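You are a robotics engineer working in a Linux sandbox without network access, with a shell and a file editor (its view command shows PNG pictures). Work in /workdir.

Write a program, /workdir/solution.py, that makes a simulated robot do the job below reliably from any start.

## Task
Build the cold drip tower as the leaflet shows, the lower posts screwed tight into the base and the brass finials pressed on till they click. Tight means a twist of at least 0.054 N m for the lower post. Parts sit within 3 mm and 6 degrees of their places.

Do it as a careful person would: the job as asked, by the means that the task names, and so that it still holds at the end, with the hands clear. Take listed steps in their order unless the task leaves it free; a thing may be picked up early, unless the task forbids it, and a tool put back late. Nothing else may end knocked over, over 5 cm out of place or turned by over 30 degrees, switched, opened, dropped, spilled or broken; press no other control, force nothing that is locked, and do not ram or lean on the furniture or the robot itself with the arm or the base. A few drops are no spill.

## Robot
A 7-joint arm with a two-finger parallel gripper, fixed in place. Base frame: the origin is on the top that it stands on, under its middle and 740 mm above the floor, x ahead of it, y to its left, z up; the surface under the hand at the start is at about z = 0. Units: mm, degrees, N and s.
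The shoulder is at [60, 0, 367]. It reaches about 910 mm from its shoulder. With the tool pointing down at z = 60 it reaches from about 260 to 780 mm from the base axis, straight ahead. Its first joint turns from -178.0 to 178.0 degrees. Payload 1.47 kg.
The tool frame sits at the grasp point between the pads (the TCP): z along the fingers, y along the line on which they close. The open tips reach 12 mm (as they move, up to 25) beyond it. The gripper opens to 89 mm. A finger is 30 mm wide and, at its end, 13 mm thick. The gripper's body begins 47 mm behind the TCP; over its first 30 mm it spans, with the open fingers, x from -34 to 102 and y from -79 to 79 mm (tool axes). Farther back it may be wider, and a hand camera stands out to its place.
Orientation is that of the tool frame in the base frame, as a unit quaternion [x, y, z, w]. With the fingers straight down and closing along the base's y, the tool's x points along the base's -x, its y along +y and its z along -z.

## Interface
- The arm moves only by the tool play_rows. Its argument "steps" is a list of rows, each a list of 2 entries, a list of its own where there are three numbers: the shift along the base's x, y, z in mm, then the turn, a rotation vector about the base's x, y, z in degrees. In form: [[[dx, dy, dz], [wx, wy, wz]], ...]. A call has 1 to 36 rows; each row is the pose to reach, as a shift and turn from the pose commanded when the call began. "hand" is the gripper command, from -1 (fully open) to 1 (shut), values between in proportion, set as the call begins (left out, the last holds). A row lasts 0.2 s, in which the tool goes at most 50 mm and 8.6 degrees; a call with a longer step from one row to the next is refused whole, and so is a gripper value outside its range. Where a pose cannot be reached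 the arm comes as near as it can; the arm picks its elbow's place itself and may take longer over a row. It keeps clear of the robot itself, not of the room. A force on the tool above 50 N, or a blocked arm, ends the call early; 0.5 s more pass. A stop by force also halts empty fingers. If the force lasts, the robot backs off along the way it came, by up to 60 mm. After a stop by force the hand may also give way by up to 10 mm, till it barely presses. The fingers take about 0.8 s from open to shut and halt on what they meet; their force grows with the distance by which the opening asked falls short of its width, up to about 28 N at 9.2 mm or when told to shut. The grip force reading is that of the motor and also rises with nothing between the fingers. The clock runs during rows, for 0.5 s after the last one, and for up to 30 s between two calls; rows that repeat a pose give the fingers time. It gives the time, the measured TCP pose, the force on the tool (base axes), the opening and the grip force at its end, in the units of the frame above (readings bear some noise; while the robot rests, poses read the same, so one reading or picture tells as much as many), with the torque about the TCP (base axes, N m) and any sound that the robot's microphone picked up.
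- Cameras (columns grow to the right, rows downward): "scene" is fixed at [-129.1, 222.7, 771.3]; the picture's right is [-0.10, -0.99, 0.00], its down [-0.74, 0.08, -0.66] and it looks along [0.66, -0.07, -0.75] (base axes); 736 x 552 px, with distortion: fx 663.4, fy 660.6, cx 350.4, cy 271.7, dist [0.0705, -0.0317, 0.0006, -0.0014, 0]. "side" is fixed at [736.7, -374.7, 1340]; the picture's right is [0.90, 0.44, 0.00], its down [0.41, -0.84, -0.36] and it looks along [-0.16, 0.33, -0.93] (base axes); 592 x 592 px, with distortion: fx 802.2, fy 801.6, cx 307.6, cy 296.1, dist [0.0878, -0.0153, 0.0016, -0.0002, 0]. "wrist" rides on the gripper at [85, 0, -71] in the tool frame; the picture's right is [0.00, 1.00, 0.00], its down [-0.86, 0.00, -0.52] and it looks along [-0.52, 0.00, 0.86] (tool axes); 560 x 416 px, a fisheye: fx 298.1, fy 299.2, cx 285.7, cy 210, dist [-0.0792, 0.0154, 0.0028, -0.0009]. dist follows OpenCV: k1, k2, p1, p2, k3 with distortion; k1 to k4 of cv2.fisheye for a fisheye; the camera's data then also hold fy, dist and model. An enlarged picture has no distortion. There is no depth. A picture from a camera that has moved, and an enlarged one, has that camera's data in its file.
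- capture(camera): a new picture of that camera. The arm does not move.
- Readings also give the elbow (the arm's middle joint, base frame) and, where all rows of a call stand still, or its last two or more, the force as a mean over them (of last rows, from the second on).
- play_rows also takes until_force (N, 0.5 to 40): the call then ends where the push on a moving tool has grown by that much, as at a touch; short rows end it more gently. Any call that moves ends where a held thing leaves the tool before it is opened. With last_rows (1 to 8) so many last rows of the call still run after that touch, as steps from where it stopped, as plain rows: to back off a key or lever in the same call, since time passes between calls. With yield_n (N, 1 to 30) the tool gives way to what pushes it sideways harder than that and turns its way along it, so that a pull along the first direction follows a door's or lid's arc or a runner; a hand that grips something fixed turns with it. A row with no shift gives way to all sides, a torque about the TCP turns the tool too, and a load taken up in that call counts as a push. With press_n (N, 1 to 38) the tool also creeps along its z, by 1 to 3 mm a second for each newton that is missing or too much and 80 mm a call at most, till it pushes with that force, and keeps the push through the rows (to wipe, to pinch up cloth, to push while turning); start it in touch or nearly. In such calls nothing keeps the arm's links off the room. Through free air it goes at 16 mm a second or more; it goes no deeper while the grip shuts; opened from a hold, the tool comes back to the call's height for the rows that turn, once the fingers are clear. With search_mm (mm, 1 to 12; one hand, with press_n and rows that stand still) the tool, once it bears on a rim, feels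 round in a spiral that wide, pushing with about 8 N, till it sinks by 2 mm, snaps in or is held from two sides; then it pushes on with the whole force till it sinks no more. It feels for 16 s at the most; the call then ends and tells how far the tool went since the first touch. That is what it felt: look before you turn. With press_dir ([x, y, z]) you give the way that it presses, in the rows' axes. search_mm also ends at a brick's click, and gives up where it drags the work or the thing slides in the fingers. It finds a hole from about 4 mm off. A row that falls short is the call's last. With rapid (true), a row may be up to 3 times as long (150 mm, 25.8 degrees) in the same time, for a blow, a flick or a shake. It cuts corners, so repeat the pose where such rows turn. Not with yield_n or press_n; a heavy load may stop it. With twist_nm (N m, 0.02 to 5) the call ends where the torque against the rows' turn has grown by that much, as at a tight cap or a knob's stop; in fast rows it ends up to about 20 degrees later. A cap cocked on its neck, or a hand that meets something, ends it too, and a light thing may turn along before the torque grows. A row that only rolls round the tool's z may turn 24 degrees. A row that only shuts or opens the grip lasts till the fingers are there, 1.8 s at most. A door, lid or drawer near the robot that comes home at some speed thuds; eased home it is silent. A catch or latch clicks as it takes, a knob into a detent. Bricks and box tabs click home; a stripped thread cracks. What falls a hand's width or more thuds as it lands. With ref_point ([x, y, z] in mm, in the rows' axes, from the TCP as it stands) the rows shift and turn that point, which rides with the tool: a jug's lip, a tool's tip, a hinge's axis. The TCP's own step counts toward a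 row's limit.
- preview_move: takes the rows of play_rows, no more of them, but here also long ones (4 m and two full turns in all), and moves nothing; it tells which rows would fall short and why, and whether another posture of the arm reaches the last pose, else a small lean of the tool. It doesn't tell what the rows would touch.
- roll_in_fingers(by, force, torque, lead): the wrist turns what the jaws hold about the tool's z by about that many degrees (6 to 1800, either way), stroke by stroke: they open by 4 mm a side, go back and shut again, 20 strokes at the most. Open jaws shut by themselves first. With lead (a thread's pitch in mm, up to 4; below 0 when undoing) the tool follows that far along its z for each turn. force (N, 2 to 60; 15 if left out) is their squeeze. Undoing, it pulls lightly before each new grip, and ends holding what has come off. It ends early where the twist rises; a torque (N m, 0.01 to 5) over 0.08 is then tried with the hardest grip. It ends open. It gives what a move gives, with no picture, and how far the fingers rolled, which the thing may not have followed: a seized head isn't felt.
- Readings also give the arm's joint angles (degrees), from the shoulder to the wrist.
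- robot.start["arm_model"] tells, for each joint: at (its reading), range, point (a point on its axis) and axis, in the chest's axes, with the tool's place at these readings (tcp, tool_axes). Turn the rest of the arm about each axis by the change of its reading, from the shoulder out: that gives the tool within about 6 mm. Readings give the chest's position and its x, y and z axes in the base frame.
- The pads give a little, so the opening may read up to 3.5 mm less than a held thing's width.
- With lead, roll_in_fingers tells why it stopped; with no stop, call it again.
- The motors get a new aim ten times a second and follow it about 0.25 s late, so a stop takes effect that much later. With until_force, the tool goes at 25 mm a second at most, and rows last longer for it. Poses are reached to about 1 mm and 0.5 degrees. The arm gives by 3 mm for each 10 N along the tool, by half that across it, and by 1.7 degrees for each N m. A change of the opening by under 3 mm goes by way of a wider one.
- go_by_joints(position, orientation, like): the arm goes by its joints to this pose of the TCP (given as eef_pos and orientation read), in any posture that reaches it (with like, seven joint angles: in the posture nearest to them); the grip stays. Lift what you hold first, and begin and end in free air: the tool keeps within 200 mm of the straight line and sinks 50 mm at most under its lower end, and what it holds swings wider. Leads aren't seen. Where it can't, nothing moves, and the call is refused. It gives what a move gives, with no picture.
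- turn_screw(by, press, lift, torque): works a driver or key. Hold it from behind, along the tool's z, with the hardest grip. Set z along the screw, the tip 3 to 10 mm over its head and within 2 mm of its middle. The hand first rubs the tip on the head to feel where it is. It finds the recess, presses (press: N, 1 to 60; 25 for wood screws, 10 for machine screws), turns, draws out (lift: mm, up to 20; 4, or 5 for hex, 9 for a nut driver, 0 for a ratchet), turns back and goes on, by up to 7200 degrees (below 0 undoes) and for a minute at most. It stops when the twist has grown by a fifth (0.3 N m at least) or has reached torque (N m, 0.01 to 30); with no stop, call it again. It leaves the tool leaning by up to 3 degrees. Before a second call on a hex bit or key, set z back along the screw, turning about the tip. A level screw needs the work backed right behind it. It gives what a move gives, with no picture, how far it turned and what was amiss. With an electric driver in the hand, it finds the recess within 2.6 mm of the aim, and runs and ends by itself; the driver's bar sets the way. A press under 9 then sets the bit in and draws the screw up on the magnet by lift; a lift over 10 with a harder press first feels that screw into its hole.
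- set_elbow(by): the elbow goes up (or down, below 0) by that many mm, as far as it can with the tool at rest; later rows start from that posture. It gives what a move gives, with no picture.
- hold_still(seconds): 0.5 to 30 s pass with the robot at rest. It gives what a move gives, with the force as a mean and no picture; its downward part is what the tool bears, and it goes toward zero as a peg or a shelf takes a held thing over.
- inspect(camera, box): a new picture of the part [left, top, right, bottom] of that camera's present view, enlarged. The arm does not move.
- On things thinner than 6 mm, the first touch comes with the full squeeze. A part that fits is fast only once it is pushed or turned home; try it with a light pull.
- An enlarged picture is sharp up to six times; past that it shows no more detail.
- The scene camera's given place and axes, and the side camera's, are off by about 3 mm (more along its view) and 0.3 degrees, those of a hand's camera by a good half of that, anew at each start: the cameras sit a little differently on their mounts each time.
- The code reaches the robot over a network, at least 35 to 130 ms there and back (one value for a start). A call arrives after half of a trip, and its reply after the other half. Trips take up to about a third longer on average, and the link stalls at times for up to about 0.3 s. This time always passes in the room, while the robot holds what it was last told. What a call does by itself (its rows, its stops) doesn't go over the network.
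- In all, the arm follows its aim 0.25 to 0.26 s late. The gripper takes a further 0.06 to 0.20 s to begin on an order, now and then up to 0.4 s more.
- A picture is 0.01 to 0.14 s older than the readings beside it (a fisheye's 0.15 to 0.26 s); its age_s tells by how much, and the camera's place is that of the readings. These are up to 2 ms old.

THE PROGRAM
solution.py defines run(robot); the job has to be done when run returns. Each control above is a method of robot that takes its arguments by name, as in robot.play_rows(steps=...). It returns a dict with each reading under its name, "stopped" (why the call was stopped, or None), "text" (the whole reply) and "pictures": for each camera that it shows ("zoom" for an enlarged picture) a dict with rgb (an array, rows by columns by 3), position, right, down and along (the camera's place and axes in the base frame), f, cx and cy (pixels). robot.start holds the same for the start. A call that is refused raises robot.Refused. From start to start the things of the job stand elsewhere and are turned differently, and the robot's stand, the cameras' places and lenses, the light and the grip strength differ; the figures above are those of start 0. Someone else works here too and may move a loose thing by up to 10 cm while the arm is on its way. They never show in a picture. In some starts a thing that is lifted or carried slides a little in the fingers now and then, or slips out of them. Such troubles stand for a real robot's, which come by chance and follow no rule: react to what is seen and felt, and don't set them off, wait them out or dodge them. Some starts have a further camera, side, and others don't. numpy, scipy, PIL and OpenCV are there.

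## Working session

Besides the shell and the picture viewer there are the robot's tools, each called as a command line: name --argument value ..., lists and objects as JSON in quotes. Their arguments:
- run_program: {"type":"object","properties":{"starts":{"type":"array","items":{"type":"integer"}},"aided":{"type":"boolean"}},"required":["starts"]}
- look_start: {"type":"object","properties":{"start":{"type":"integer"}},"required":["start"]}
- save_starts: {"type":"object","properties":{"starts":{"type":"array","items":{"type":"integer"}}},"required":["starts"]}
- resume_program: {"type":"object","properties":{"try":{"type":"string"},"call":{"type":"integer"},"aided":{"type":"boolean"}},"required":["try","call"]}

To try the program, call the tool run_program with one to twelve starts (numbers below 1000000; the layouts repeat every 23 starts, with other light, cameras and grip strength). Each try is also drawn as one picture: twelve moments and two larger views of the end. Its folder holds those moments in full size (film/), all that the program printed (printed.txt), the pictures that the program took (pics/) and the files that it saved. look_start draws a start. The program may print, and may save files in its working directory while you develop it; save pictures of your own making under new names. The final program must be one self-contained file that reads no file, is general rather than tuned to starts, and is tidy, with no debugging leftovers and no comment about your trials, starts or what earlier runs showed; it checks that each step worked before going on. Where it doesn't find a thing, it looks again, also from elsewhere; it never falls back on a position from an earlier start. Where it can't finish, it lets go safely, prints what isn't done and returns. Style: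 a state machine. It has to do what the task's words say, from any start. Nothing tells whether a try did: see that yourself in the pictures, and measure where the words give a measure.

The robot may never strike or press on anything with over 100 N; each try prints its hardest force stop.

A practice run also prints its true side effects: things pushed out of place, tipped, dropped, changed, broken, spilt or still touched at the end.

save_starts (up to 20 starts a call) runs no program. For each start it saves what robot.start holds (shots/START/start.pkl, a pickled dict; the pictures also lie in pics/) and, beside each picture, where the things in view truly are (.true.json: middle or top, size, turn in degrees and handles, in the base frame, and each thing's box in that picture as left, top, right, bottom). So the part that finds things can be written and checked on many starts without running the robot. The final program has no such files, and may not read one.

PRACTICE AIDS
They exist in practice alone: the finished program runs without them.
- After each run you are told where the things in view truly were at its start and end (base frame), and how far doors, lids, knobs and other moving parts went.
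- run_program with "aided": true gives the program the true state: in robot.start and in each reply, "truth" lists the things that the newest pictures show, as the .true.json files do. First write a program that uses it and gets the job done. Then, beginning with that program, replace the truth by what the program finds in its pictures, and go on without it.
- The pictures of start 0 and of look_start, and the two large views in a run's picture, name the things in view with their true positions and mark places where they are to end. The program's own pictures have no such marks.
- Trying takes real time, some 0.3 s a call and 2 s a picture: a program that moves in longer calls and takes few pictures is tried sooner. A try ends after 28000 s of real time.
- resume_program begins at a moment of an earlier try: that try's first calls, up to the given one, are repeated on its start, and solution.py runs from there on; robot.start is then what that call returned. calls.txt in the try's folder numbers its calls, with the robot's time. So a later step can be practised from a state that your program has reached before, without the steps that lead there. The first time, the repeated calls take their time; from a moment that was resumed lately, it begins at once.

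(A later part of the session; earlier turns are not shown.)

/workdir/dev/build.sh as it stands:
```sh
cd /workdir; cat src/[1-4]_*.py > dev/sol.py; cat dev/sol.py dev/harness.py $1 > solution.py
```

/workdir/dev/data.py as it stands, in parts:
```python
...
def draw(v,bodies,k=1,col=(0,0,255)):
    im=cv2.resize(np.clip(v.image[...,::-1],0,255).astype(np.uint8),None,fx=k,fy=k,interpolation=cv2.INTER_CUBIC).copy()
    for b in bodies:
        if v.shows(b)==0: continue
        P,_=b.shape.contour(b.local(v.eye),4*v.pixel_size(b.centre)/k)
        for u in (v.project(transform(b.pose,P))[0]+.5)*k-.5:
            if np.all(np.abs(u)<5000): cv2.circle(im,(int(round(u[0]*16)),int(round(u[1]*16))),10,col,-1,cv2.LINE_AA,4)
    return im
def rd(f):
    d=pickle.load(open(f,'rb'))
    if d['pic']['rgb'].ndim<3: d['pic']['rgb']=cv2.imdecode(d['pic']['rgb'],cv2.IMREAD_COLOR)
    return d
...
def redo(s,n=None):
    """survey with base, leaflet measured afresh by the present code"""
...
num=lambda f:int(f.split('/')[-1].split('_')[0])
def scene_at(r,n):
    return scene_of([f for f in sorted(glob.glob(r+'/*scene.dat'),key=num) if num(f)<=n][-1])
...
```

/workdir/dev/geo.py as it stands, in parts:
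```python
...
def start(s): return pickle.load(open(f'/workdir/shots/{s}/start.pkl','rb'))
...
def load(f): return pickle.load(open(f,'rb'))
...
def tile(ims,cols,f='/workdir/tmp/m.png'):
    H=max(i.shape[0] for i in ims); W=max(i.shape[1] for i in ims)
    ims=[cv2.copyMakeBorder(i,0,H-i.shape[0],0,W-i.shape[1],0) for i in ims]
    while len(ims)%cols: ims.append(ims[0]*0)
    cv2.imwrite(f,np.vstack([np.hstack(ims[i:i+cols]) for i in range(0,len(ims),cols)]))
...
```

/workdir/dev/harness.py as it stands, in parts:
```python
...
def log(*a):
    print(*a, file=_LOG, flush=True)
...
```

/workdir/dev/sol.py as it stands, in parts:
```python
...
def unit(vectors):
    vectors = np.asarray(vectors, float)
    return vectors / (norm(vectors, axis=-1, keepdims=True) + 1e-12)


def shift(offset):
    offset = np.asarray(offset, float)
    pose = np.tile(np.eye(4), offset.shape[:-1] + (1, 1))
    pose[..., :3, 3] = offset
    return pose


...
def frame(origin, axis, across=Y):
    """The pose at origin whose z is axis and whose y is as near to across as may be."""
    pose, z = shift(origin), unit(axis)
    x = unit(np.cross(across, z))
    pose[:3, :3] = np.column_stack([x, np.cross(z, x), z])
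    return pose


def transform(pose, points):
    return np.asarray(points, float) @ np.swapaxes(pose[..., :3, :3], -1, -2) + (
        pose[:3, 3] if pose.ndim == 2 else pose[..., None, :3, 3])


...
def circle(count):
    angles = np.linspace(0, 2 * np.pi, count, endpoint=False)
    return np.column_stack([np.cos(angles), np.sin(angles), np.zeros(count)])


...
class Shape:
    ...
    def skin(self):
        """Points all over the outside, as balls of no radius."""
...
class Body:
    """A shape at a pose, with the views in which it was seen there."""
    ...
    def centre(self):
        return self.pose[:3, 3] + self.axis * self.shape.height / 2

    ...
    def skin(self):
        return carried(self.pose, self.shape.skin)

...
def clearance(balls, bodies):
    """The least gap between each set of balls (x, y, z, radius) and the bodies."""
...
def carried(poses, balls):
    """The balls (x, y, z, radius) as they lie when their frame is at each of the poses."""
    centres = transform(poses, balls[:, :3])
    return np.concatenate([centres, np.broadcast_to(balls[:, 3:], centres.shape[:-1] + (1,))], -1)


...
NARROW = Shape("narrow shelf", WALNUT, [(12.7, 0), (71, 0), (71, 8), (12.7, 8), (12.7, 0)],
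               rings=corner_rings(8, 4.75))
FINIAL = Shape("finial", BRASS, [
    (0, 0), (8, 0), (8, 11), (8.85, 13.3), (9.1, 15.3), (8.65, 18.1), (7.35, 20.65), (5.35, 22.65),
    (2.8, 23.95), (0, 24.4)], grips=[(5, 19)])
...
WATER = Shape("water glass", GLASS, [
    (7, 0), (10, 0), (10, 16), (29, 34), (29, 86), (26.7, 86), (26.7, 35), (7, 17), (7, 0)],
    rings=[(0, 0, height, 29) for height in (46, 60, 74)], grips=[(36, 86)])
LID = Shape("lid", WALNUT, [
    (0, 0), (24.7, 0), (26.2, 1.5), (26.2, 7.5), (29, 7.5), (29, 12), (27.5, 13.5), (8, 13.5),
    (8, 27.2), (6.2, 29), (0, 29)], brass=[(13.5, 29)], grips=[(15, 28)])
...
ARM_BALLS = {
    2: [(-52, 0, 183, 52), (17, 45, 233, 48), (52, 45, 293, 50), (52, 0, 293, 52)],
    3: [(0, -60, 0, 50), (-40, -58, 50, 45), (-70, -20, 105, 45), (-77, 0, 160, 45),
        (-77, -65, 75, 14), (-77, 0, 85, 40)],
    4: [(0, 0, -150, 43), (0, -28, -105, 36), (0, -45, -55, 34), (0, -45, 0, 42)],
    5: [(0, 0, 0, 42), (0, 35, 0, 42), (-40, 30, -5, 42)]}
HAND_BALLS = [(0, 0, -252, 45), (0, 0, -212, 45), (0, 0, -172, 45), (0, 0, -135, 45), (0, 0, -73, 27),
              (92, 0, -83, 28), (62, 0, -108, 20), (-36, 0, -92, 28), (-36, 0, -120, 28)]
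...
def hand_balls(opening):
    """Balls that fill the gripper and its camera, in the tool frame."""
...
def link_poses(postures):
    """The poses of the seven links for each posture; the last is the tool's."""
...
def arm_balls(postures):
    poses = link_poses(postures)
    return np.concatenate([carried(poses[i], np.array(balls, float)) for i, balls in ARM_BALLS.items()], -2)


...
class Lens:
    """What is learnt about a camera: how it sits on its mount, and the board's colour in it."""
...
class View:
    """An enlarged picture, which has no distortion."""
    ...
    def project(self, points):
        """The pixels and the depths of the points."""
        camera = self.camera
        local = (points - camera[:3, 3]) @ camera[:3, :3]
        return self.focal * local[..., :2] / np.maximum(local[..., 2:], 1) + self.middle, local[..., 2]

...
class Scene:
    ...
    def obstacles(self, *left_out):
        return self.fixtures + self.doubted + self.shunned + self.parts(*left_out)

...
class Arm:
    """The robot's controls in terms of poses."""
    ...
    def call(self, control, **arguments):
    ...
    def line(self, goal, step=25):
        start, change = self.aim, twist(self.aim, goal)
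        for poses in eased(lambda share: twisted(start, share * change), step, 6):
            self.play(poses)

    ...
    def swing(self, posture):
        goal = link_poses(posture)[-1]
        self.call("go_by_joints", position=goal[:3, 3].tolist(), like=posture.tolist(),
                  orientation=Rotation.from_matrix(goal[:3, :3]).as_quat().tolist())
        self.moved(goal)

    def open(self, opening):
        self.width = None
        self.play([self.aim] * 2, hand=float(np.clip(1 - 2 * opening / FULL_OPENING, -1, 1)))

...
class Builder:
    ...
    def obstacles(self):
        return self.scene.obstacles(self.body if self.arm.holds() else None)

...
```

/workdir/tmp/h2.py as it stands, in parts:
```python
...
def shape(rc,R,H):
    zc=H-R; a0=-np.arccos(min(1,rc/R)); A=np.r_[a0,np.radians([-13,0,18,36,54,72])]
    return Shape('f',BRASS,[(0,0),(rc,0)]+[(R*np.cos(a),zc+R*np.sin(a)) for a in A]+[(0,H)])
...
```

```bash
cd /workdir; cat > tmp/t.py <<'E'
import sys; sys.path.insert(0,'/workdir/dev')
from data import *
for s in range(36,44):
    r='/workdir/runs/031_start%d'%s; seen={}
    for f in sorted(glob.glob(r+'/*.pkl'),key=num):
        d=pickle.load(open(f,'rb'))
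        for t in d['truth'] or []:
            if t['name']=='brass finial' and 220<t['centre'][2]<236:
                k=(round(t['centre'][0]/20),round(t['centre'][1]/20))
                seen.setdefault(k,[]); e=(tuple(t['centre']),t['tilt'])
                if not seen[k] or seen[k][-1][1]!=e: seen[k].append((num(f),e))
    print(s,list(seen.values()))
print(t)
E
python tmp/t.py; grep -n -B3 -A6 "heard: pop" runs/031_start36/log.txt | cut -c1-260 | head -60; grep -n -B3 -A4 "heard: pop" runs/031_start37/log.txt | cut -c1-300
```

```text
36 [[(342, ((437.0, -326.0, 229.0), 0)), (358, ((436.0, -325.0, 230.0), 0)), (409, ((437.0, -325.0, 230.0), 0)), (412, ((438.0, -330.0, 230.0), 3)), (421, ((437.0, -325.0, 230.0), 0))], [(404, ((411.0, -423.0, 229.0), 0)), (421, ((411.0, -423.0, 228.0), 0))], [(412, ((409.0, -426.0, 229.0), 0))]]
37 [[(377, ((438.0, -327.0, 229.0), 0)), (474, ((438.0, -326.0, 230.0), 0))], [(423, ((411.0, -423.0, 229.0), 0)), (474, ((411.0, -423.0, 230.0), 0)), (483, ((412.0, -423.0, 230.0), 0))]]
38 [[(395, ((490.0, -9.0, 229.0), 0))], [(418, ((590.0, -8.0, 229.0), 0))]]
39 [[(318, ((539.0, 78.0, 229.0), 0)), (421, ((539.0, 79.0, 229.0), 0)), (425, ((539.0, 78.0, 229.0), 0)), (432, ((540.0, 79.0, 229.0), 0))], [(364, ((590.0, -8.0, 229.0), 0))], [(421, ((589.0, -9.0, 229.0), 1)), (425, ((589.0, -9.0, 229.0), 0))]]
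40 [[(368, ((438.0, -326.0, 229.0), 0))], [(390, ((341.0, -352.0, 229.0), 1)), (424, ((340.0, -352.0, 229.0), 0))]]
41 [[(328, ((539.0, 78.0, 229.0), 0))], [(352, ((490.0, -8.0, 229.0), 0))]]
42 [[(319, ((438.0, -326.0, 229.0), 0))], [(342, ((341.0, -351.0, 229.0), 0)), (365, ((341.0, -352.0, 229.0), 0)), (388, ((340.0, -351.0, 229.0), 0))]]
43 [[(340, ((540.0, 79.0, 229.0), 0))], [(363, ((489.0, -8.0, 229.0), 0))]]
{'name': 'brass finial', 'centre': [540.0, 79.0, 229.0], 'size': [18.0, 18.0, 24.0], 'yaw': -63.0, 'tilt': 0, 'foot_top_z': [217.0, 241.0]}
468-   350 892 inspect {'box': [231, 195, 340, 304]} [501.9, -466.6, 69.5] o 31.6 F [0.6, 0.7, -0.2] q [-53, 54, 8, 80, -9, 46, -71] 
469-   @ still_there finial True 0.77 [-0.   0.1  0.1  0.  -0.  -0. ] [ 494.8 -471.8   23.5]
470-grasp 13 finial real 1709
471:   351 894 play_rows {'steps': 6, 'until_force': 5} [502.0, -467.6, 40.2] o 31.6 F [-0.5, 0.4, -0.5] q [-52, 58, 8, 79, -10, 44, -71] the wrist leant on something, up to 5 N ; heard: pop
472-   352 896 play_rows {'steps': 4, 'hand': 1} [502.1, -467.8, 41.5] o 17.6 F [1.4, 0.5, 1.3] q [-52, 58, 8, 79, -10, 44, -71] 
473-lift 13 finial real 1722
474-   353 898 play_rows {'steps': 8} [522.4, -467.4, 75.9] o 17.6 F [0.3, 0.6, -0.8] q [-51, 56, 8, 75, -9, 50, -70] 
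475-   354 900 play_rows {'steps': 5} [523.4, -467.1, 134.4] o 17.6 F [-0.3, -1.2, -0.3] q [-53, 50, 11, 75, -10, 55, -70] 
476-carry 13 finial real 1730
477-   355 904 play_rows {'steps': 9} [522.6, -466.4, 278.2] o 17.6 F [-0.6, 1.0, -1.2] q [-52, 41, 12, 67, -8, 73, -71] 
--
550-   407 1043 play_rows {'steps': 2, 'hand': -0.05736782902137216} [697.1, -392.8, 121.8] o 47.0 F [0.3, -0.6, -1.2] q [-54, 68, 36, 92, 16, -37, -45] 
551-   409 1044 inspect {'box': [229, 142, 339, 252]} [697.1, -392.8, 121.8] o 47.0 F [0.9, 0.2, 0.6] q [-54, 68, 36, 92, 16, -37, -45] 
552-   @ still_there valve True 0.73 [-0.1 -0.   0.   0.  -0.   0. ] [ 784.2 -443.5   33.9]
553:   410 1046 play_rows {'steps': 4} [751.4, -421.8, 85.5] o 47.0 F [-0.7, -0.1, -0.1] q [-43, 81, 29, 65, 19, -26, -46] the forearm leant on something, up to 4 N ; heard: pop
554-   412 1048 inspect {'box': [214, 184, 360, 330]} [751.2, -422.3, 86.0] o 47.0 F [-0.6, -0.5, -0.4] q [-43, 81, 29, 65, 19, -26, -46] 
555-   @ still_there valve True 0.74 [-0.1  0.1  0.2 -0.  -0.1  0. ] [ 784.  -443.4   34.1]
556-grasp 15 valve real 2024
557-   413 1050 play_rows {'steps': 6, 'until_force': 5} [771.6, -436.1, 71.5] o 47.0 F [1.0, -0.3, -0.6] q [-37, 88, 23, 48, 22, -18, -44] 
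558-   414 1052 play_rows {'steps': 4, 'hand': 1} [771.4, -436.2, 71.9] o 34.0 F [-1.3, -0.9, 0.9] q [-37, 88, 23, 48, 22, -18, -44] 
559-lift 15 valve real 2037
636-   469 1253 go_by_joints {} [693.2, -394.8, 125.4] o 29.2 F [0.1, 0.2, 0.0] q [-36, 55, 10, 91, 27, -12, -32] 
637-   471 1255 inspect {'box': [221, 128, 347, 254]} [693.6, -394.8, 125.9] o 29.2 F [0.5, 0.0, 0.5] q [-35, 55, 9, 91, 27, -12, -32] 
638-   @ still_there lid True 0.70 [ 0.4  0.  -0.3  0.   0.   0. ] [ 760.5 -433.1   24.5]
639:   472 1257 play_rows {'steps': 5} [736.7, -419.5, 76.2] o 29.2 F [-0.4, 1.1, 0.1] q [-30, 71, 3, 68, 32, -5, -33] the forearm leant on something, up to 11 N ; heard: pop, pop, pop
640-   474 1258 inspect {'box': [199, 166, 368, 335]} [736.6, -419.3, 76.2] o 29.2 F [-0.1, 0.5, 0.9] q [-30, 71, 3, 68, 32, -5, -33] 
641-   @ still_there lid True 0.78 [0. 0. 0. 0. 0. 0.] [ 760.6 -433.1   24.5]
642-grasp 17 lid real 2408
643-   475 1260 play_rows {'steps': 6, 'until_force': 5} [755.1, -428.5, 54.4] o 29.2 F [0.0, -0.3, 0.1] q [-28, 80, -2, 56, 31, 0, -28] 
```

```bash
cd /workdir; grep -H -E "leant|touched|brushed|rubbed" runs/02[4-9]*/log.txt runs/03*/log.txt | sed -E 's/runs.//; s/.log.txt//; s/ F \[[^]]*\]//' | cut -c1-250; echo; cat runs/031*/log.txt | grep -v "@" | grep -oE "q \[[^]]*\] .+" | sed -E 's/q \[[^]]*\] //; s/[0-9.]+/N/g' | sort | uniq -c | sort -rn | cut -c1-220
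```

```text
031_start36:   351 894 play_rows {'steps': 6, 'until_force': 5} [502.0, -467.6, 40.2] o 31.6 q [-52, 58, 8, 79, -10, 44, -71] the wrist leant on something, up to 5 N ; heard: pop
031_start36:   410 1046 play_rows {'steps': 4} [751.4, -421.8, 85.5] o 47.0 q [-43, 81, 29, 65, 19, -26, -46] the forearm leant on something, up to 4 N ; heard: pop
031_start37:   472 1257 play_rows {'steps': 5} [736.7, -419.5, 76.2] o 29.2 q [-30, 71, 3, 68, 32, -5, -33] the forearm leant on something, up to 11 N ; heard: pop, pop, pop

    149 stopped in row N: the force on the tool changed by as much as was asked; the commanded pose now lies on the row's line, as far along as the tool got
     48 fingers rolled: N ; strokes: N ; stopped: the twist at the wrist rose to the torque asked for
     24 heard: snap ; stopped in row N: the force on the tool changed by as much as was asked; the commanded pose now lies on the row's line, as far along as the tool got
      7 fingers rolled: N ; strokes: N
      1 the wrist leant on something, up to N N ; heard: pop
      1 the forearm leant on something, up to N N ; heard: pop, pop, pop
      1 the forearm leant on something, up to N N ; heard: pop
      1 stopped in row N: the arm was blocked (arm near the robot's body); the commanded pose is now the measured one
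```

```bash
cd /workdir; cat > tmp/t.py <<'E'
import sys,re; sys.path.insert(0,'/workdir/dev')
from data import *
def calls(r):
    out={}
    for l in open(r+'/log.txt'):
        m=re.match(r'\s+(\d+) \d+ (\w+) .*?\} (\[[^]]*\]) o ([\d.]+).* q (\[[^]]*\])',l)
        if m: out[int(m[1])]=(m[2],np.array(eval(m[3])),float(m[4]),np.array(eval(m[5]),float))
    return out
if __name__=='__main__':
  for run,n in (('031_start36',351),('031_start36',410),('031_start37',472),('031_start36',413),('031_start37',475)):
    r='/workdir/runs/'+run; C=calls(r); sc,lens,d=scene_at(r,n); p=max(k for k in C if k<n)
    tower=list(sc.placed.values())
    print(run,n)
    for s in (0,.25,.5,.75,1):
        q=C[p][3]*(1-s)+C[n][3]*s; L=link_poses(q)
        A=arm_balls(q); H=carried(L[-1],hand_balls(C[n][2])); names=[(i,b) for i,B in ARM_BALLS.items() for b in B]
        ga=clearance(A[:,None],tower); gh=clearance(H[:,None],tower)
        j=np.argmin(ga); k=np.argmin(gh)
        body=min(tower,key=lambda b:clearance(A[j][None,None],[b])[0])
        print('  ',q.round(),'arm %.1f'%ga[j],names[j],body.shape.name,body.centre.round(),'hand %.1f'%gh[k],hand_balls(C[n][2])[k])
        if s==1:
            for b in tower:
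                if b.shape in (FINIAL,LID,WATER,NARROW):
                    top=b.skin[:,:3]; out=[]
                    for i in (3,4,5,6):
                        loc=transform(inv(L[i]),top); out.append((i,transform(inv(L[i]),b.centre).round().tolist()))
                    print('      ',b.shape.name,b.centre.round(),out)
E
python tmp/t.py
```

```text
031_start36 351
   [-53.  54.   8.  80.  -9.  46. -71.] arm 40.0 (2, (-52, 0, 183, 52)) carafe [ 397. -366.   56.] hand 8.5 [  0. -66. -53.   8.]
   [-53.  55.   8.  80.  -9.  46. -71.] arm 40.0 (2, (-52, 0, 183, 52)) carafe [ 397. -366.   56.] hand 4.2 [  0. -71. -73.  10.]
   [-52.  56.   8.  80. -10.  45. -71.] arm 39.7 (4, (0, -45, 0, 42)) upper post [ 412. -422.  177.] hand 1.2 [  0. -71. -73.  10.]
   [-52.  57.   8.  79. -10.  44. -71.] arm 30.6 (4, (0, -45, 0, 42)) upper post [ 412. -422.  177.] hand 0.8 [  0. -71. -73.  10.]
   [-52.  58.   8.  79. -10.  44. -71.] arm 21.2 (4, (0, -45, 0, 42)) upper post [ 412. -422.  177.] hand 4.2 [  0. -71. -73.  10.]
       narrow shelf [ 397. -366.  211.] [(3, [22.0, -15.0, 346.0]), (4, [101.0, 2.0, 4.0]), (5, [70.0, 2.0, 73.0]), (6, [-45.0, -139.0, -174.0])]
       finial [ 437. -325.  228.] [(3, [17.0, 44.0, 337.0]), (4, [86.0, 60.0, -6.0]), (5, [66.0, 60.0, 56.0]), (6, [11.0, -153.0, -191.0])]
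031_start36 410
   [-54.  68.  36.  92.  16. -37. -45.] arm 18.3 (4, (0, -45, -55, 34)) narrow shelf [ 397. -366.  211.] hand 28.9 [   0.    0. -252.   45.]
   [-51.  71.  34.  85.  17. -34. -45.] arm 19.7 (4, (0, -45, -55, 34)) narrow shelf [ 397. -366.  211.] hand 34.7 [   0.    0. -252.   45.]
   [-48.  74.  32.  78.  18. -32. -46.] arm 21.1 (4, (0, -28, -105, 36)) narrow shelf [ 397. -366.  211.] hand 38.7 [   0.    0. -252.   45.]
   [-46.  78.  31.  72.  18. -29. -46.] arm 20.6 (4, (0, -28, -105, 36)) narrow shelf [ 397. -366.  211.] hand 40.0 [-8.5  30.   16.51  6.5 ]
   [-43.  81.  29.  65.  19. -26. -46.] arm 24.3 (4, (0, -28, -105, 36)) narrow shelf [ 397. -366.  211.] hand 40.0 [-8.5  30.   16.51  6.5 ]
       narrow shelf [ 397. -366.  211.] [(3, [-100.0, -145.0, 192.0]), (4, [-69.0, -130.0, -150.0]), (5, [-128.0, -130.0, -105.0]), (6, [-58.0, 128.0, -352.0])]
       finial [ 437. -325.  228.] [(3, [-98.0, -87.0, 206.0]), (4, [-48.0, -75.0, -136.0]), (5, [-103.0, -75.0, -101.0]), (6, [-35.0, 72.0, -348.0])]
       finial [ 340. -351.  228.] [(3, [-72.0, -158.0, 140.0]), (4, [-46.0, -151.0, -203.0]), (5, [-130.0, -151.0, -162.0]), (6, [-71.0, 144.0, -409.0])]
       finial [ 412. -422.  227.] [(3, [-156.0, -168.0, 194.0]), (4, [-129.0, -133.0, -149.0]), (5, [-182.0, -133.0, -77.0]), (6, [-23.0, 169.0, -324.0])]
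031_start37 472
   [-35.  55.   9.  91.  27. -12. -32.] arm 23.9 (4, (0, -45, 0, 42)) finial [ 437. -326.  228.] hand 40.0 [-8.5  21.1  18.17  6.5 ]
   [-34.  59.   8.  85.  28. -10. -32.] arm 24.1 (4, (0, -45, 0, 42)) narrow shelf [ 397. -366.  211.] hand 40.0 [-8.5  21.1  18.17  6.5 ]
   [-32.  63.   6.  80.  30.  -8. -32.] arm 27.9 (4, (0, -45, 0, 42)) narrow shelf [ 397. -366.  211.] hand 40.0 [-8.5  21.1  18.17  6.5 ]
   [-31.  67.   4.  74.  31.  -7. -33.] arm 31.2 (4, (0, -45, -55, 34)) finial [ 437. -326.  228.] hand 40.0 [-8.5  21.1  18.17  6.5 ]
   [-30.  71.   3.  68.  32.  -5. -33.] arm 33.1 (4, (0, -45, -55, 34)) narrow shelf [ 397. -366.  211.] hand 40.0 [-8.5  21.1  18.17  6.5 ]
       narrow shelf [ 397. -366.  211.] [(3, [-7.0, -164.0, 263.0]), (4, [-27.0, -177.0, -79.0]), (5, [-34.0, -177.0, -77.0]), (6, [-132.0, 125.0, -323.0])]
       finial [ 437. -326.  228.] [(3, [-28.0, -109.0, 263.0]), (4, [-16.0, -118.0, -79.0]), (5, [-23.0, -118.0, -78.0]), (6, [-109.0, 70.0, -325.0])]
       finial [ 340. -351.  228.] [(3, [24.0, -177.0, 213.0]), (4, [-8.0, -204.0, -130.0]), (5, [-19.0, -204.0, -129.0]), (6, [-159.0, 140.0, -376.0])]
       finial [ 411. -422.  227.] [(3, [-49.0, -205.0, 275.0]), (4, [-85.0, -189.0, -67.0]), (5, [-90.0, -189.0, -59.0]), (6, [-91.0, 166.0, -306.0])]
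       water glass [ 397. -367.  261.] [(3, [-40.0, -162.0, 226.0]), (4, [-54.0, -158.0, -116.0]), (5, [-64.0, -158.0, -111.0]), (6, [-96.0, 126.0, -358.0])]
031_start36 413
   [-43.  81.  29.  65.  19. -26. -46.] arm 24.3 (4, (0, -28, -105, 36)) narrow shelf [ 397. -366.  211.] hand 40.0 [-8.5  30.   16.51  6.5 ]
   [-42.  83.  28.  61.  20. -24. -46.] arm 25.1 (4, (0, -28, -105, 36)) narrow shelf [ 397. -366.  211.] hand 40.0 [-8.5  30.   16.51  6.5 ]
   [-40.  84.  26.  56.  20. -22. -45.] arm 26.8 (4, (0, -28, -105, 36)) narrow shelf [ 397. -366.  211.] hand 40.0 [-8.5  30.   16.51  6.5 ]
   [-38.  86.  24.  52.  21. -20. -44.] arm 29.0 (4, (0, -28, -105, 36)) narrow shelf [ 397. -366.  211.] hand 40.0 [-8.5  30.   16.51  6.5 ]
   [-37.  88.  23.  48.  22. -18. -44.] arm 31.9 (4, (0, -28, -105, 36)) narrow shelf [ 397. -366.  211.] hand 40.0 [-8.5  30.   16.51  6.5 ]
       narrow shelf [ 397. -366.  211.] [(3, [-93.0, -150.0, 181.0]), (4, [-71.0, -133.0, -162.0]), (5, [-117.0, -133.0, -132.0]), (6, [-63.0, 125.0, -379.0])]
       finial [ 437. -325.  228.] [(3, [-95.0, -91.0, 191.0]), (4, [-50.0, -78.0, -151.0]), (5, [-94.0, -78.0, -128.0]), (6, [-41.0, 68.0, -375.0])]
       finial [ 340. -351.  228.] [(3, [-71.0, -163.0, 126.0]), (4, [-55.0, -154.0, -217.0]), (5, [-120.0, -154.0, -189.0]), (6, [-75.0, 141.0, -436.0])]
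       finial [ 412. -422.  227.] [(3, [-146.0, -177.0, 191.0]), (4, [-130.0, -138.0, -151.0]), (5, [-171.0, -138.0, -104.0]), (6, [-28.0, 165.0, -350.0])]
031_start37 475
   [-30.  71.   3.  68.  32.  -5. -33.] arm 33.1 (4, (0, -45, -55, 34)) narrow shelf [ 397. -366.  211.] hand 40.0 [-8.5  21.1  18.17  6.5 ]
   [-30.  73.   2.  65.  32.  -4. -32.] arm 30.5 (4, (0, -45, -55, 34)) narrow shelf [ 397. -366.  211.] hand 40.0 [-8.5  21.1  18.17  6.5 ]
   [-29.  76.   0.  62.  32.  -2. -30.] arm 29.7 (4, (0, -45, -55, 34)) narrow shelf [ 397. -366.  211.] hand 40.0 [-8.5  21.1  18.17  6.5 ]
   [-28.  78.  -1.  59.  31.  -1. -29.] arm 29.9 (4, (0, -45, -55, 34)) narrow shelf [ 397. -366.  211.] hand 40.0 [-8.5  21.1  18.17  6.5 ]
   [-28.  80.  -2.  56.  31.   0. -28.] arm 31.3 (4, (0, -45, -55, 34)) narrow shelf [ 397. -366.  211.] hand 40.0 [-8.5  21.1  18.17  6.5 ]
       narrow shelf [ 397. -366.  211.] [(3, [-12.0, -157.0, 236.0]), (4, [-25.0, -168.0, -107.0]), (5, [-25.0, -168.0, -107.0]), (6, [-124.0, 124.0, -354.0])]
       finial [ 437. -326.  228.] [(3, [-37.0, -103.0, 234.0]), (4, [-19.0, -109.0, -109.0]), (5, [-19.0, -109.0, -109.0]), (6, [-102.0, 69.0, -356.0])]
       finial [ 340. -351.  228.] [(3, [17.0, -171.0, 184.0]), (4, [-7.0, -195.0, -158.0]), (5, [-7.0, -195.0, -158.0]), (6, [-153.0, 140.0, -405.0])]
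       finial [ 411. -422.  227.] [(3, [-51.0, -200.0, 252.0]), (4, [-80.0, -185.0, -90.0]), (5, [-80.0, -185.0, -90.0]), (6, [-83.0, 165.0, -337.0])]
       water glass [ 397. -367.  261.] [(3, [-47.0, -159.0, 200.0]), (4, [-56.0, -152.0, -142.0]), (5, [-56.0, -152.0, -142.0]), (6, [-89.0, 125.0, -389.0])]
```

View /workdir/runs/031_start37/film.png

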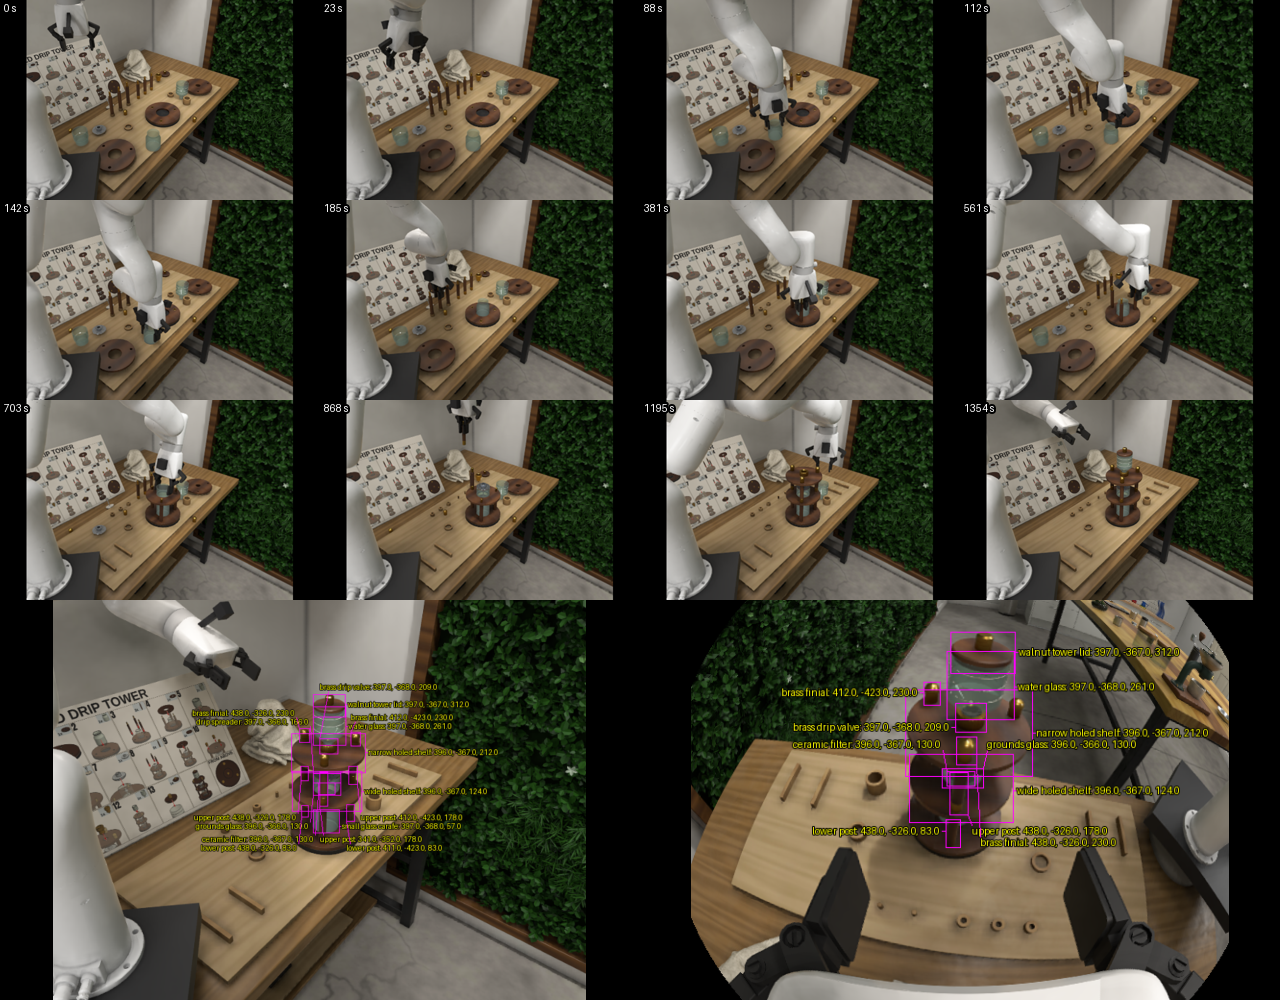

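```bash
cd /workdir; ls runs/031_start37/film runs/031_start36/film; ls runs/029_start0 | head -30; cat dev/h_hand.py; ls runs/031_start37/pics | head -5; ls runs/031_start37/pics | wc -l; python - <<'E'
import pickle
s=pickle.load(open('shots/0/start.pkl','rb')); print(s.keys()); print(s['arm_model'])
E
```

```text
runs/031_start36/film:
00_0s.png
01_23s.png
02_74s.png
03_103s.png
04_128s.png
05_225s.png
06_364s.png
07_511s.png
08_641s.png
09_790s.png
10_982s.png
11_1217s.png

runs/031_start37/film:
00_0s.png
01_23s.png
02_88s.png
03_112s.png
04_142s.png
05_185s.png
06_381s.png
07_561s.png
08_703s.png
09_868s.png
10_1195s.png
11_1354s.png
001_hand.pkl
005_hand.pkl
008_hand.pkl
011_hand.pkl
014_hand.pkl
018_hand.pkl
021_hand.pkl
024_hand.pkl
027_hand.pkl
calls.txt
film
film.png
log.txt
pics
printed.txt
solution.py
def HOOK(robot):
    arm = Arm(robot); lens = Lens(); _P.tag = 'hand'
    sv = arm.overview(); eye = sv.eye
    at = np.array([330., 150, 400])
    to = unit(eye - at); bearing = np.degrees(np.arctan2(to[1], to[0]))
    for opening in (28, 88.9):
        arm.open(opening)
        for yaw in (0, 90, 180, 270):
            down = unit(-Z - to * (-Z @ to))
            tool = frame(at, down, to) @ turn(Z, yaw)
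            st = stances_for(tool, STAND, arm.posture)
            if not st: log('no stance', yaw); continue
            try: arm.swing(st[0].posture)
            except Setback as e: log(e); continue
            arm.call('hold_still', seconds=1)
            pic = robot.start['pictures']['scene']; c = transform(arm.tool, -55 * Z) - np.array(pic['position'])
            u = pic['f'] * np.array([c @ pic['right'], c @ pic['down']]) / (c @ pic['along']) + [pic['cx'], pic['cy']]
            h = pic['f'] * 125 / (c @ pic['along'])
            arm.call('inspect', camera='scene', box=[int(max(0, e)) for e in (*u - h, *u + h)])
000_scene.json
000_scene.png
000_side.json
000_side.png
000_wrist.json
212
dict_keys(['stopped', 'text', 'time_s', 'eef_pos', 'orientation', 'ft_force', 'torque', 'opening', 'gripper_force', 'joint angles', 'elbow', 'chest position', 'chest axes', 'pictures', 'arm_model'])
{'at': [46.74, 3.99, 5.85, 116.38, -0.47, 59.64, -127.17], 'range': [[-175.0, 175.0], [-116.0, 118.0], [-175.0, 175.0], [-3.0, 181.0], [-175.0, 175.0], [-95.0, 178.0], [-175.0, 175.0]], 'point': [[60.0, 0.0, 0.0], [60.0, 0.0, 0.0], [74.0, 14.8, 292.3], [105.8, 56.5, 288.7], [308.6, 322.7, 182.5], [308.6, 322.7, 182.5], [354.5, 383.3, 85.5]], 'axis': [[0.0, 0.0, 1.0], [-0.7283, 0.6853, 0.0], [0.0477, 0.0507, 0.9976], [-0.7941, 0.6077, 0.0071], [0.5216, 0.6875, -0.5053], [-0.7967, 0.6044, 0.0], [0.0, 0.0001, -1.0]], 'slides': [False, False, False, False, False, False, False], 'tcp': [354.5, 383.3, -64.3], 'tool_axes': [[-1.0, 0.0002, 0.0], [0.0002, 1.0, 0.0001], [0.0, 0.0001, -1.0]]}
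```

```bash
cd /workdir; cp tmp/t.py dev/calls.py; cat > dev/armpic.py <<'E'
"""python dev/armpic.py RUN frame...: the arm's balls over the film's frames"""
import sys,re,json; sys.path.insert(0,'/workdir/dev')
from data import *
def times(r):
    out={}
    for l in open(r+'/log.txt'):
        m=re.match(r'\s+(\d+) (\d+) (\w+) .*?\} (\[[^]]*\]) o ([\d.]+).* q (\[[^]]*\])',l)
        if m: out[int(m[2])]=(float(m[5]),np.array(eval(m[6]),float))
    return out
def proj(c,P):
    R=np.array([c['right'],c['down'],c['along']]); L=(P-c['position'])@R.T
    K=np.array([[c['f'],0,c['cx']],[0,c.get('fy',c['f']),c['cy']],[0,0,1.]])
    return cv2.projectPoints(L,np.zeros(3),np.zeros(3),K,np.array(c.get('dist',[0]*5),float))[0][:,0],L[:,2]
def over(im,c,q,o,k=1.5):
    im=cv2.resize(im,None,fx=k,fy=k,interpolation=cv2.INTER_CUBIC); B=np.r_[arm_balls(q),carried(link_poses(q)[-1],np.array(HAND_BALLS,float))]
    u,z=proj(c,B[:,:3]); ids=[i for i,b in ARM_BALLS.items() for _ in b]+[6]*len(HAND_BALLS)
    for p,d,r,i in zip(u,z,B[:,3],ids):
        if d>80 and np.abs(p).max()<2000: cv2.circle(im,(int(p[0]*k),int(p[1]*k)),int(k*c['f']*r/np.sqrt(d*d-r*r)),{2:(255,0,0),3:(0,200,0),4:(0,0,255),5:(255,0,255),6:(0,200,255)}[i],1,cv2.LINE_AA)
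    return im
if __name__=='__main__':
    ims=[]
    for a in sys.argv[1:]:
        run,fr=a.split(':'); r='/workdir/runs/'+run; f=glob.glob(r+'/film/%02d_*'%int(fr))[0]; t=int(f.split('_')[-1][:-5]); T=times(r)
        o,q=T[min(T,key=lambda x:abs(x-t))]; c=json.load(open(r+'/pics/000_scene.json')); print(t,q)
        ims.append(over(cv2.imread(f),c,q,o,1.1))
    tile(ims,2)
E
python dev/armpic.py 031_start37:10 031_start36:10 031_start37:7 031_start36:9
```

```text
1195 [-47.  46.   2.  72.  -1.  62. -30.]
982 [ -70.   29.   45.  164.  -25.   26. -135.]
561 [ -7.  46. -48. 107.  46.  48. 162.]
790 [-102.   15.   40.  120.   48.   49. -111.]
```

View /workdir/tmp/m.png

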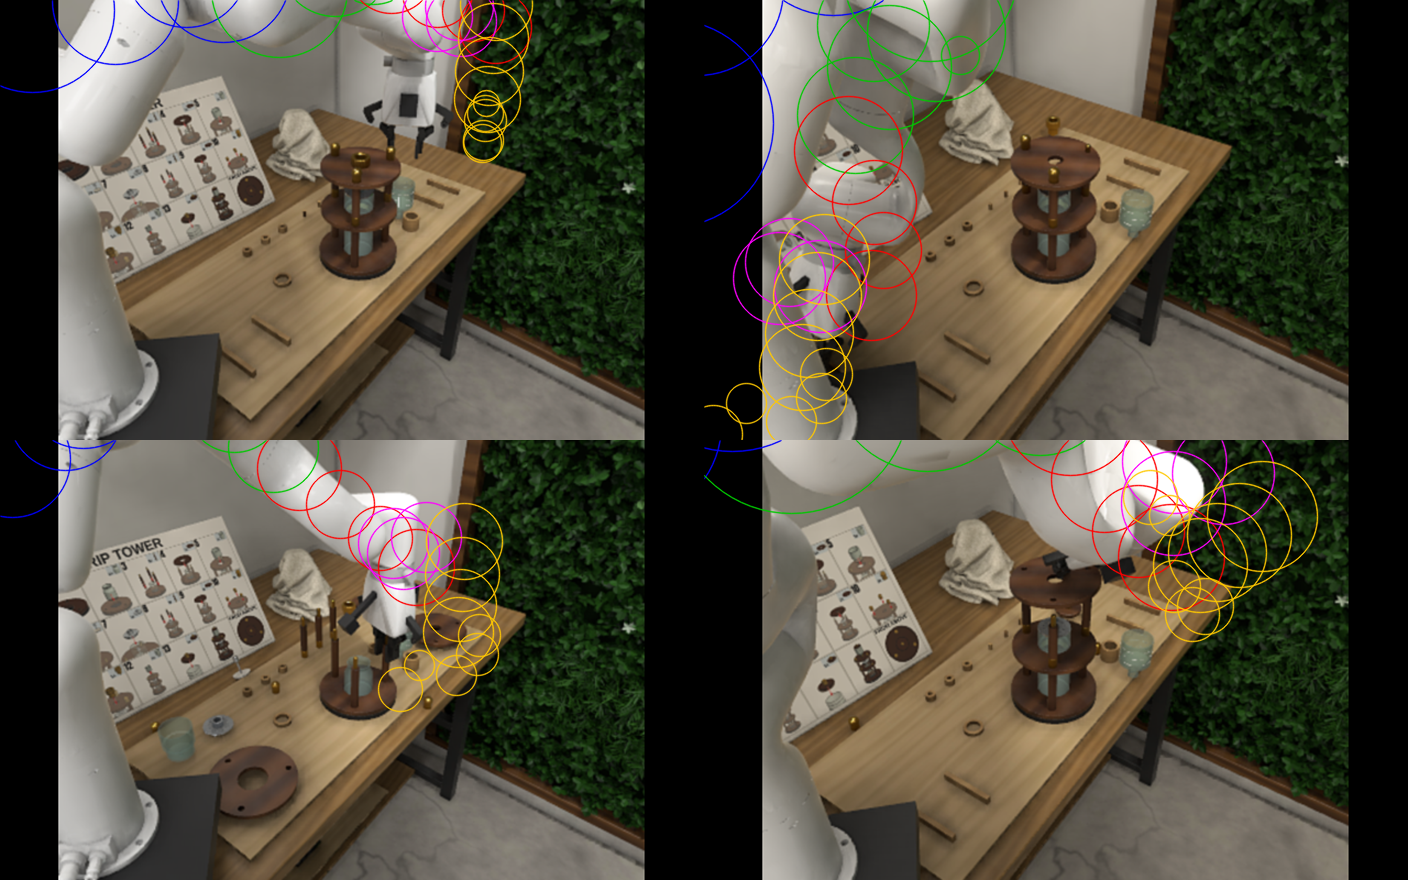

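```bash
cd /workdir; cat > tmp/t.py <<'E'
import sys,re,json; sys.path.insert(0,'/workdir/dev')
from armpic import *
c=json.load(open('start0/pics/000_scene.json')); s=json.load(open('start0/pics/000_side.json'))
sc,C,W,T,d=redo(0); sc.loose=[Body(BYNAME[n],p) for n,p in pickle.load(open('/workdir/tmp/w0.pkl','rb'))]
rng=np.random.default_rng(0)
Q=rng.uniform([-30,10,-100,50,-150,-40,-5],[40,80,100,130,150,90,5],(60000,7))
L=link_poses(Q); ok=np.ones(len(Q),bool)
for P in (L[3][:,:3,3]*.3+L[4][:,:3,3]*.7-L[4][:,:3,2]*100,L[4][:,:3,3],L[6][:,:3,3]-150*L[6][:,:3,2]):
    u,z=proj(c,P); ok&=(u[:,0]>110)&(u[:,0]<620)&(u[:,1]>90)&(u[:,1]<470)&(P[:,2]>290)
ok&=L[6][:,2,3]>270
Q=Q[ok]; L=link_poses(Q); B=np.concatenate([arm_balls(Q),carried(L[6],hand_balls(89))],1); B[...,3]+=25
Q=Q[clearance(B,sc.obstacles())>35]; L=link_poses(Q); print(len(Q))
eye=np.array(c['position']); v=np.einsum('nij,ni->nj',L[4][:,:3,:3],unit(eye-L[4][:,:3,3]))
az=np.degrees(np.arctan2(v[:,1],v[:,0])); out=[]
for a in (-180,-135,-90,-45,0,45,90,135):
    cost=np.abs((az-a+180)%360-180)/10+np.abs(v[:,2])*5+np.abs(Q[:,5]-20)/60
    i=np.argmin(cost); print(a,az[i].round(),v[i].round(2),Q[i].round(),L[4][i,:3,3].round(),L[6][i,:3,3].round()); out.append(Q[i].round().tolist())
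print(out)
E
python tmp/t.py
```

```text
4
-180 -175.0 [-1.   -0.08  0.04] [ -18.   80.   93.  125. -137.  -26.    4.] [325. 311. 416.] [128. 455. 500.]
-135 -175.0 [-1.   -0.08  0.04] [ -18.   80.   93.  125. -137.  -26.    4.] [325. 311. 416.] [128. 455. 500.]
-90 -39.0 [ 0.77 -0.62 -0.17] [-28.  75.  82. 122.  84.  70.   4.] [401. 249. 361.] [342. 448. 516.]
-45 -39.0 [ 0.77 -0.62 -0.17] [-28.  75.  82. 122.  84.  70.   4.] [401. 249. 361.] [342. 448. 516.]
0 -5.0 [ 0.96 -0.08 -0.27] [-25.  76.  81. 109.  48.  67.  -4.] [464. 252. 367.] [333. 459. 449.]
45 -5.0 [ 0.96 -0.08 -0.27] [-25.  76.  81. 109.  48.  67.  -4.] [464. 252. 367.] [333. 459. 449.]
90 156.0 [-0.91  0.41 -0.09] [ -30.   77.   86.  126. -111.    5.    3.] [385. 246. 376.] [338. 500. 379.]
135 156.0 [-0.91  0.41 -0.09] [ -30.   77.   86.  126. -111.    5.    3.] [385. 246. 376.] [338. 500. 379.]
[[-18.0, 80.0, 93.0, 125.0, -137.0, -26.0, 4.0], [-18.0, 80.0, 93.0, 125.0, -137.0, -26.0, 4.0], [-28.0, 75.0, 82.0, 122.0, 84.0, 70.0, 4.0], [-28.0, 75.0, 82.0, 122.0, 84.0, 70.0, 4.0], [-25.0, 76.0, 81.0, 109.0, 48.0, 67.0, -4.0], [-25.0, 76.0, 81.0, 109.0, 48.0, 67.0, -4.0], [-30.0, 77.0, 86.0, 126.0, -111.0, 5.0, 3.0], [-30.0, 77.0, 86.0, 126.0, -111.0, 5.0, 3.0]]
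```

```bash
cd /workdir; cat > tmp/t.py <<'E'
import sys,re,json; sys.path.insert(0,'/workdir/dev')
from armpic import *
c=json.load(open('start0/pics/000_side.json'))
sc,C,W,T,d=redo(0); sc.loose=[Body(BYNAME[n],p) for n,p in pickle.load(open('/workdir/tmp/w0.pkl','rb'))]
rng=np.random.default_rng(0)
Q=rng.uniform([-50,0,-100,50,-160,-20,-5],[30,80,100,130,160,70,5],(90000,7))
L=link_poses(Q); ok=np.ones(len(Q),bool)
for P in (L[3][:,:3,3],L[4][:,:3,3],L[6][:,:3,3]-100*L[6][:,:3,2]):
    u,z=proj(c,P); ok&=(u[:,0]>70)&(u[:,0]<520)&(u[:,1]>70)&(u[:,1]<520)&(P[:,2]>300)&(P[:,1]<120)
ok&=L[6][:,2,3]>270
Q=Q[ok]; L=link_poses(Q); B=np.concatenate([arm_balls(Q),carried(L[6],hand_balls(89))],1); B[...,3]+=25
Q=Q[clearance(B,sc.obstacles())>35]; L=link_poses(Q); print(len(Q))
eye=np.array(c['position']); v=np.einsum('nij,ni->nj',L[4][:,:3,:3],unit(eye-L[4][:,:3,3])); w=np.einsum('nij,ni->nj',L[3][:,:3,:3],unit(eye-L[3][:,:3,3]))
az=np.degrees(np.arctan2(v[:,1],v[:,0])); a3=np.degrees(np.arctan2(w[:,1],w[:,0])); out=[]
for a,b in ((-180,180),(-135,135),(-90,-135),(-45,-110),(0,110),(45,150),(90,-150),(135,180)):
    cost=np.abs((az-a+180)%360-180)/10+np.abs(v[:,2])*5+np.abs(Q[:,5]-20)/60+np.abs((a3-b+180)%360-180)/40
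    i=np.argmin(cost); print(a,az[i].round(),a3[i].round(),v[i].round(2),Q[i].round(),L[4][i,:3,3].round(),L[6][i,:3,3].round()); out.append(Q[i].round().tolist())
print(out)
E
python tmp/t.py
```

```text
2508
-180 -178.0 -149.0 [-1.   -0.04  0.02] [ 10.  33. -24.  73.  31.  15.   2.] [606. -49. 577.] [ 852. -111.  527.]
-135 -131.0 138.0 [-0.66 -0.75  0.05] [-36.  69.  72.  50. -94.  30.   5.] [ 663. -128.  501.] [ 917. -109.  457.]
-90 -91.0 -128.0 [-0.01 -1.   -0.04] [ 11.  63. -48.  57. -33.  23.   2.] [ 668. -106.  438.] [ 870. -250.  369.]
-45 -41.0 -124.0 [ 0.75 -0.66  0.  ] [ 24.  56. -45.  58. -78.  21.   2.] [665.  30. 495.] [906. -50. 452.]
0 2.0 129.0 [ 1.    0.04 -0.03] [-38.  75.  80.  59. 123.  19.  -5.] [665. -94. 453.] [909. -11. 458.]
45 47.0 138.0 [ 0.68  0.73 -0.07] [-37.  70.  72.  58.  88.   9.  -1.] [663. -98. 465.] [911. -43. 415.]
90 89.0 -166.0 [0.02 1.   0.01] [-12.  44.   2.  56. 106.  22.   5.] [ 640. -116.  561.] [ 894. -144.  524.]
135 136.0 -165.0 [-0.72  0.69  0.04] [-12.  41.  -5.  60.  60.  15.   1.] [ 622. -151.  568.] [ 864. -234.  527.]
[[10.0, 33.0, -24.0, 73.0, 31.0, 15.0, 2.0], [-36.0, 69.0, 72.0, 50.0, -94.0, 30.0, 5.0], [11.0, 63.0, -48.0, 57.0, -33.0, 23.0, 2.0], [24.0, 56.0, -45.0, 58.0, -78.0, 21.0, 2.0], [-38.0, 75.0, 80.0, 59.0, 123.0, 19.0, -5.0], [-37.0, 70.0, 72.0, 58.0, 88.0, 9.0, -1.0], [-12.0, 44.0, 2.0, 56.0, 106.0, 22.0, 5.0], [-12.0, 41.0, -5.0, 60.0, 60.0, 15.0, 1.0]]
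```

```bash
cd /workdir; cat > dev/h_arm.py <<'E'
def HOOK(robot):
    arm = Arm(robot); _P.tag = 'arm'
    arm.line(shift([60, -250, 150]) @ arm.aim)
    for q in [[10.0, 33.0, -24.0, 73.0, 31.0, 15.0, 2.0], [-12.0, 41.0, -5.0, 60.0, 60.0, 15.0, 1.0], [-12.0, 44.0, 2.0, 56.0, 106.0, 22.0, 5.0], [-37.0, 70.0, 72.0, 58.0, 88.0, 9.0, -1.0], [-38.0, 75.0, 80.0, 59.0, 123.0, 19.0, -5.0],
              [-36.0, 69.0, 72.0, 50.0, -94.0, 30.0, 5.0], [11.0, 63.0, -48.0, 57.0, -33.0, 23.0, 2.0], [24.0, 56.0, -45.0, 58.0, -78.0, 21.0, 2.0]]:
        try: arm.swing(np.array(q))
        except Setback as e: log(e); continue
        arm.call('hold_still', seconds=1)
        pic = robot.start['pictures']['side']; L = link_poses(arm.posture); c = transform(L[4], -70 * Z) - np.array(pic['position'])
        u = pic['f'] * np.array([c @ pic['right'], c @ pic['down']]) / (c @ pic['along']) + [pic['cx'], pic['cy']]
        h = pic['f'] * 290 / (c @ pic['along'])
        arm.call('inspect', camera='side', box=[int(np.clip(e, 0, 592)) for e in (*u - h, *u + h)])
E
sh dev/build.sh dev/h_arm.py
```

```text
(no output)
```

run_program --starts '[0]' --aided true

```text
start 0: the program ran to its end; ended at 40 s after 25 calls; force stops 0; side effects: none; picture: runs/032_start0/film.png
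truly, at the start (base frame, mm): upper post middle [575.0, 193.0, 62.0], turned 0.0 degrees; upper post middle [625.0, 193.0, 62.0], turned 0.0 degrees; upper post middle [675.0, 193.0, 62.0], turned 0.0 degrees; wide holed shelf middle [250.0, 11.0, 30.0], turned 0.0 degrees; narrow holed shelf middle [830.0, 11.0, 30.0], turned 0.0 degrees; small glass carafe middle [376.0, 5.0, 46.0], turned 178.0 degrees; grounds glass middle [390.0, 83.0, 46.0], turned 0.0 degrees; ceramic filter middle [296.0, 122.0, 34.0], turned 108.0 degrees; drip spreader middle [244.0, 205.0, 23.0], turned 118.0 degrees; brass drip valve middle [535.0, 149.0, 35.0], turned -90.0 degrees; water glass middle [649.0, 267.0, 43.0], turned -93.0 degrees; walnut tower lid middle [845.0, 184.0, 27.0], turned 43.0 degrees; lower post middle [405.0, 193.0, 76.0], turned 0.0 degrees; brass finial middle [361.0, 232.0, 24.0], turned 35.0 degrees; lower post middle [455.0, 193.0, 76.0], turned 0.0 degrees; brass finial middle [527.0, 227.0, 24.0], turned 116.0 degrees
truly, at the end (base frame, mm): upper post middle [575.0, 193.0, 62.0], turned 0.0 degrees; upper post middle [625.0, 193.0, 62.0], turned 0.0 degrees; upper post middle [675.0, 193.0, 62.0], turned 0.0 degrees; wide holed shelf middle [250.0, 11.0, 30.0], turned 0.0 degrees; narrow holed shelf middle [830.0, 11.0, 30.0], turned 0.0 degrees; small glass carafe middle [376.0, 5.0, 46.0], turned 178.0 degrees; grounds glass middle [390.0, 83.0, 46.0], turned 0.0 degrees; ceramic filter middle [296.0, 122.0, 34.0], turned 108.0 degrees; drip spreader middle [244.0, 205.0, 23.0], turned 118.0 degrees; brass drip valve middle [535.0, 149.0, 35.0], turned -90.0 degrees; water glass middle [649.0, 267.0, 43.0], turned -93.0 degrees; walnut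 tower lid middle [845.0, 184.0, 27.0], turned 43.0 degrees; lower post middle [405.0, 193.0, 76.0], turned 0.0 degrees; brass finial middle [361.0, 232.0, 24.0], turned 35.0 degrees; lower post middle [455.0, 193.0, 76.0], turned 0.0 degrees; brass finial middle [527.0, 227.0, 24.0], turned 116.0 degrees
sim 40 real 47 cpu 1
```

```bash
cd /workdir; cat > dev/armov.py <<'E'
import sys; sys.path.insert(0,'/workdir/dev')
from data import *
F=sorted(glob.glob('/workdir/runs/032_start0/*.pkl')); ims=[]
for f in [F[int(a)] for a in sys.argv[1:]]:
    d=rd(f); v=View(d['pic'],Lens()); q=np.array(d['state']['joint angles']); L=link_poses(q)
    k=750/max(v.size); im=draw(v,[],k); B=np.r_[arm_balls(q),carried(L[-1],np.array(HAND_BALLS,float))]; ids=[i for i,b in ARM_BALLS.items() for _ in b]+[6]*len(HAND_BALLS)
    u,z=v.project(B[:,:3])
    for p,dd,r,i in zip(u,z,B[:,3],ids):
        cv2.circle(im,(int(p[0]*k),int(p[1]*k)),int(k*v.focal*r/np.sqrt(dd*dd-r*r)),{2:(255,0,0),3:(0,200,0),4:(0,0,255),5:(255,0,255),6:(0,200,255)}[i],1,cv2.LINE_AA)
    o=v.project(L[4][:3,3])[0]*k
    for ax,n in zip(np.eye(3)[:2],'xy'):
        e=v.project(transform(L[4],100*ax))[0]*k; cv2.line(im,tuple(o.astype(int).tolist()),tuple(e.astype(int).tolist()),(0,0,0),1); cv2.putText(im,n,tuple(e.astype(int).tolist()),0,.6,(0,255,255),2)
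    cv2.putText(im,str(q.round()),(4,16),0,.5,(0,255,255),1)
    ims.append(cv2.copyMakeBorder(im,0,752-im.shape[0],0,752-im.shape[1],cv2.BORDER_CONSTANT))
tile(ims,2)
E
python dev/armov.py 0 2 4 6
```

```text
(no output)
```

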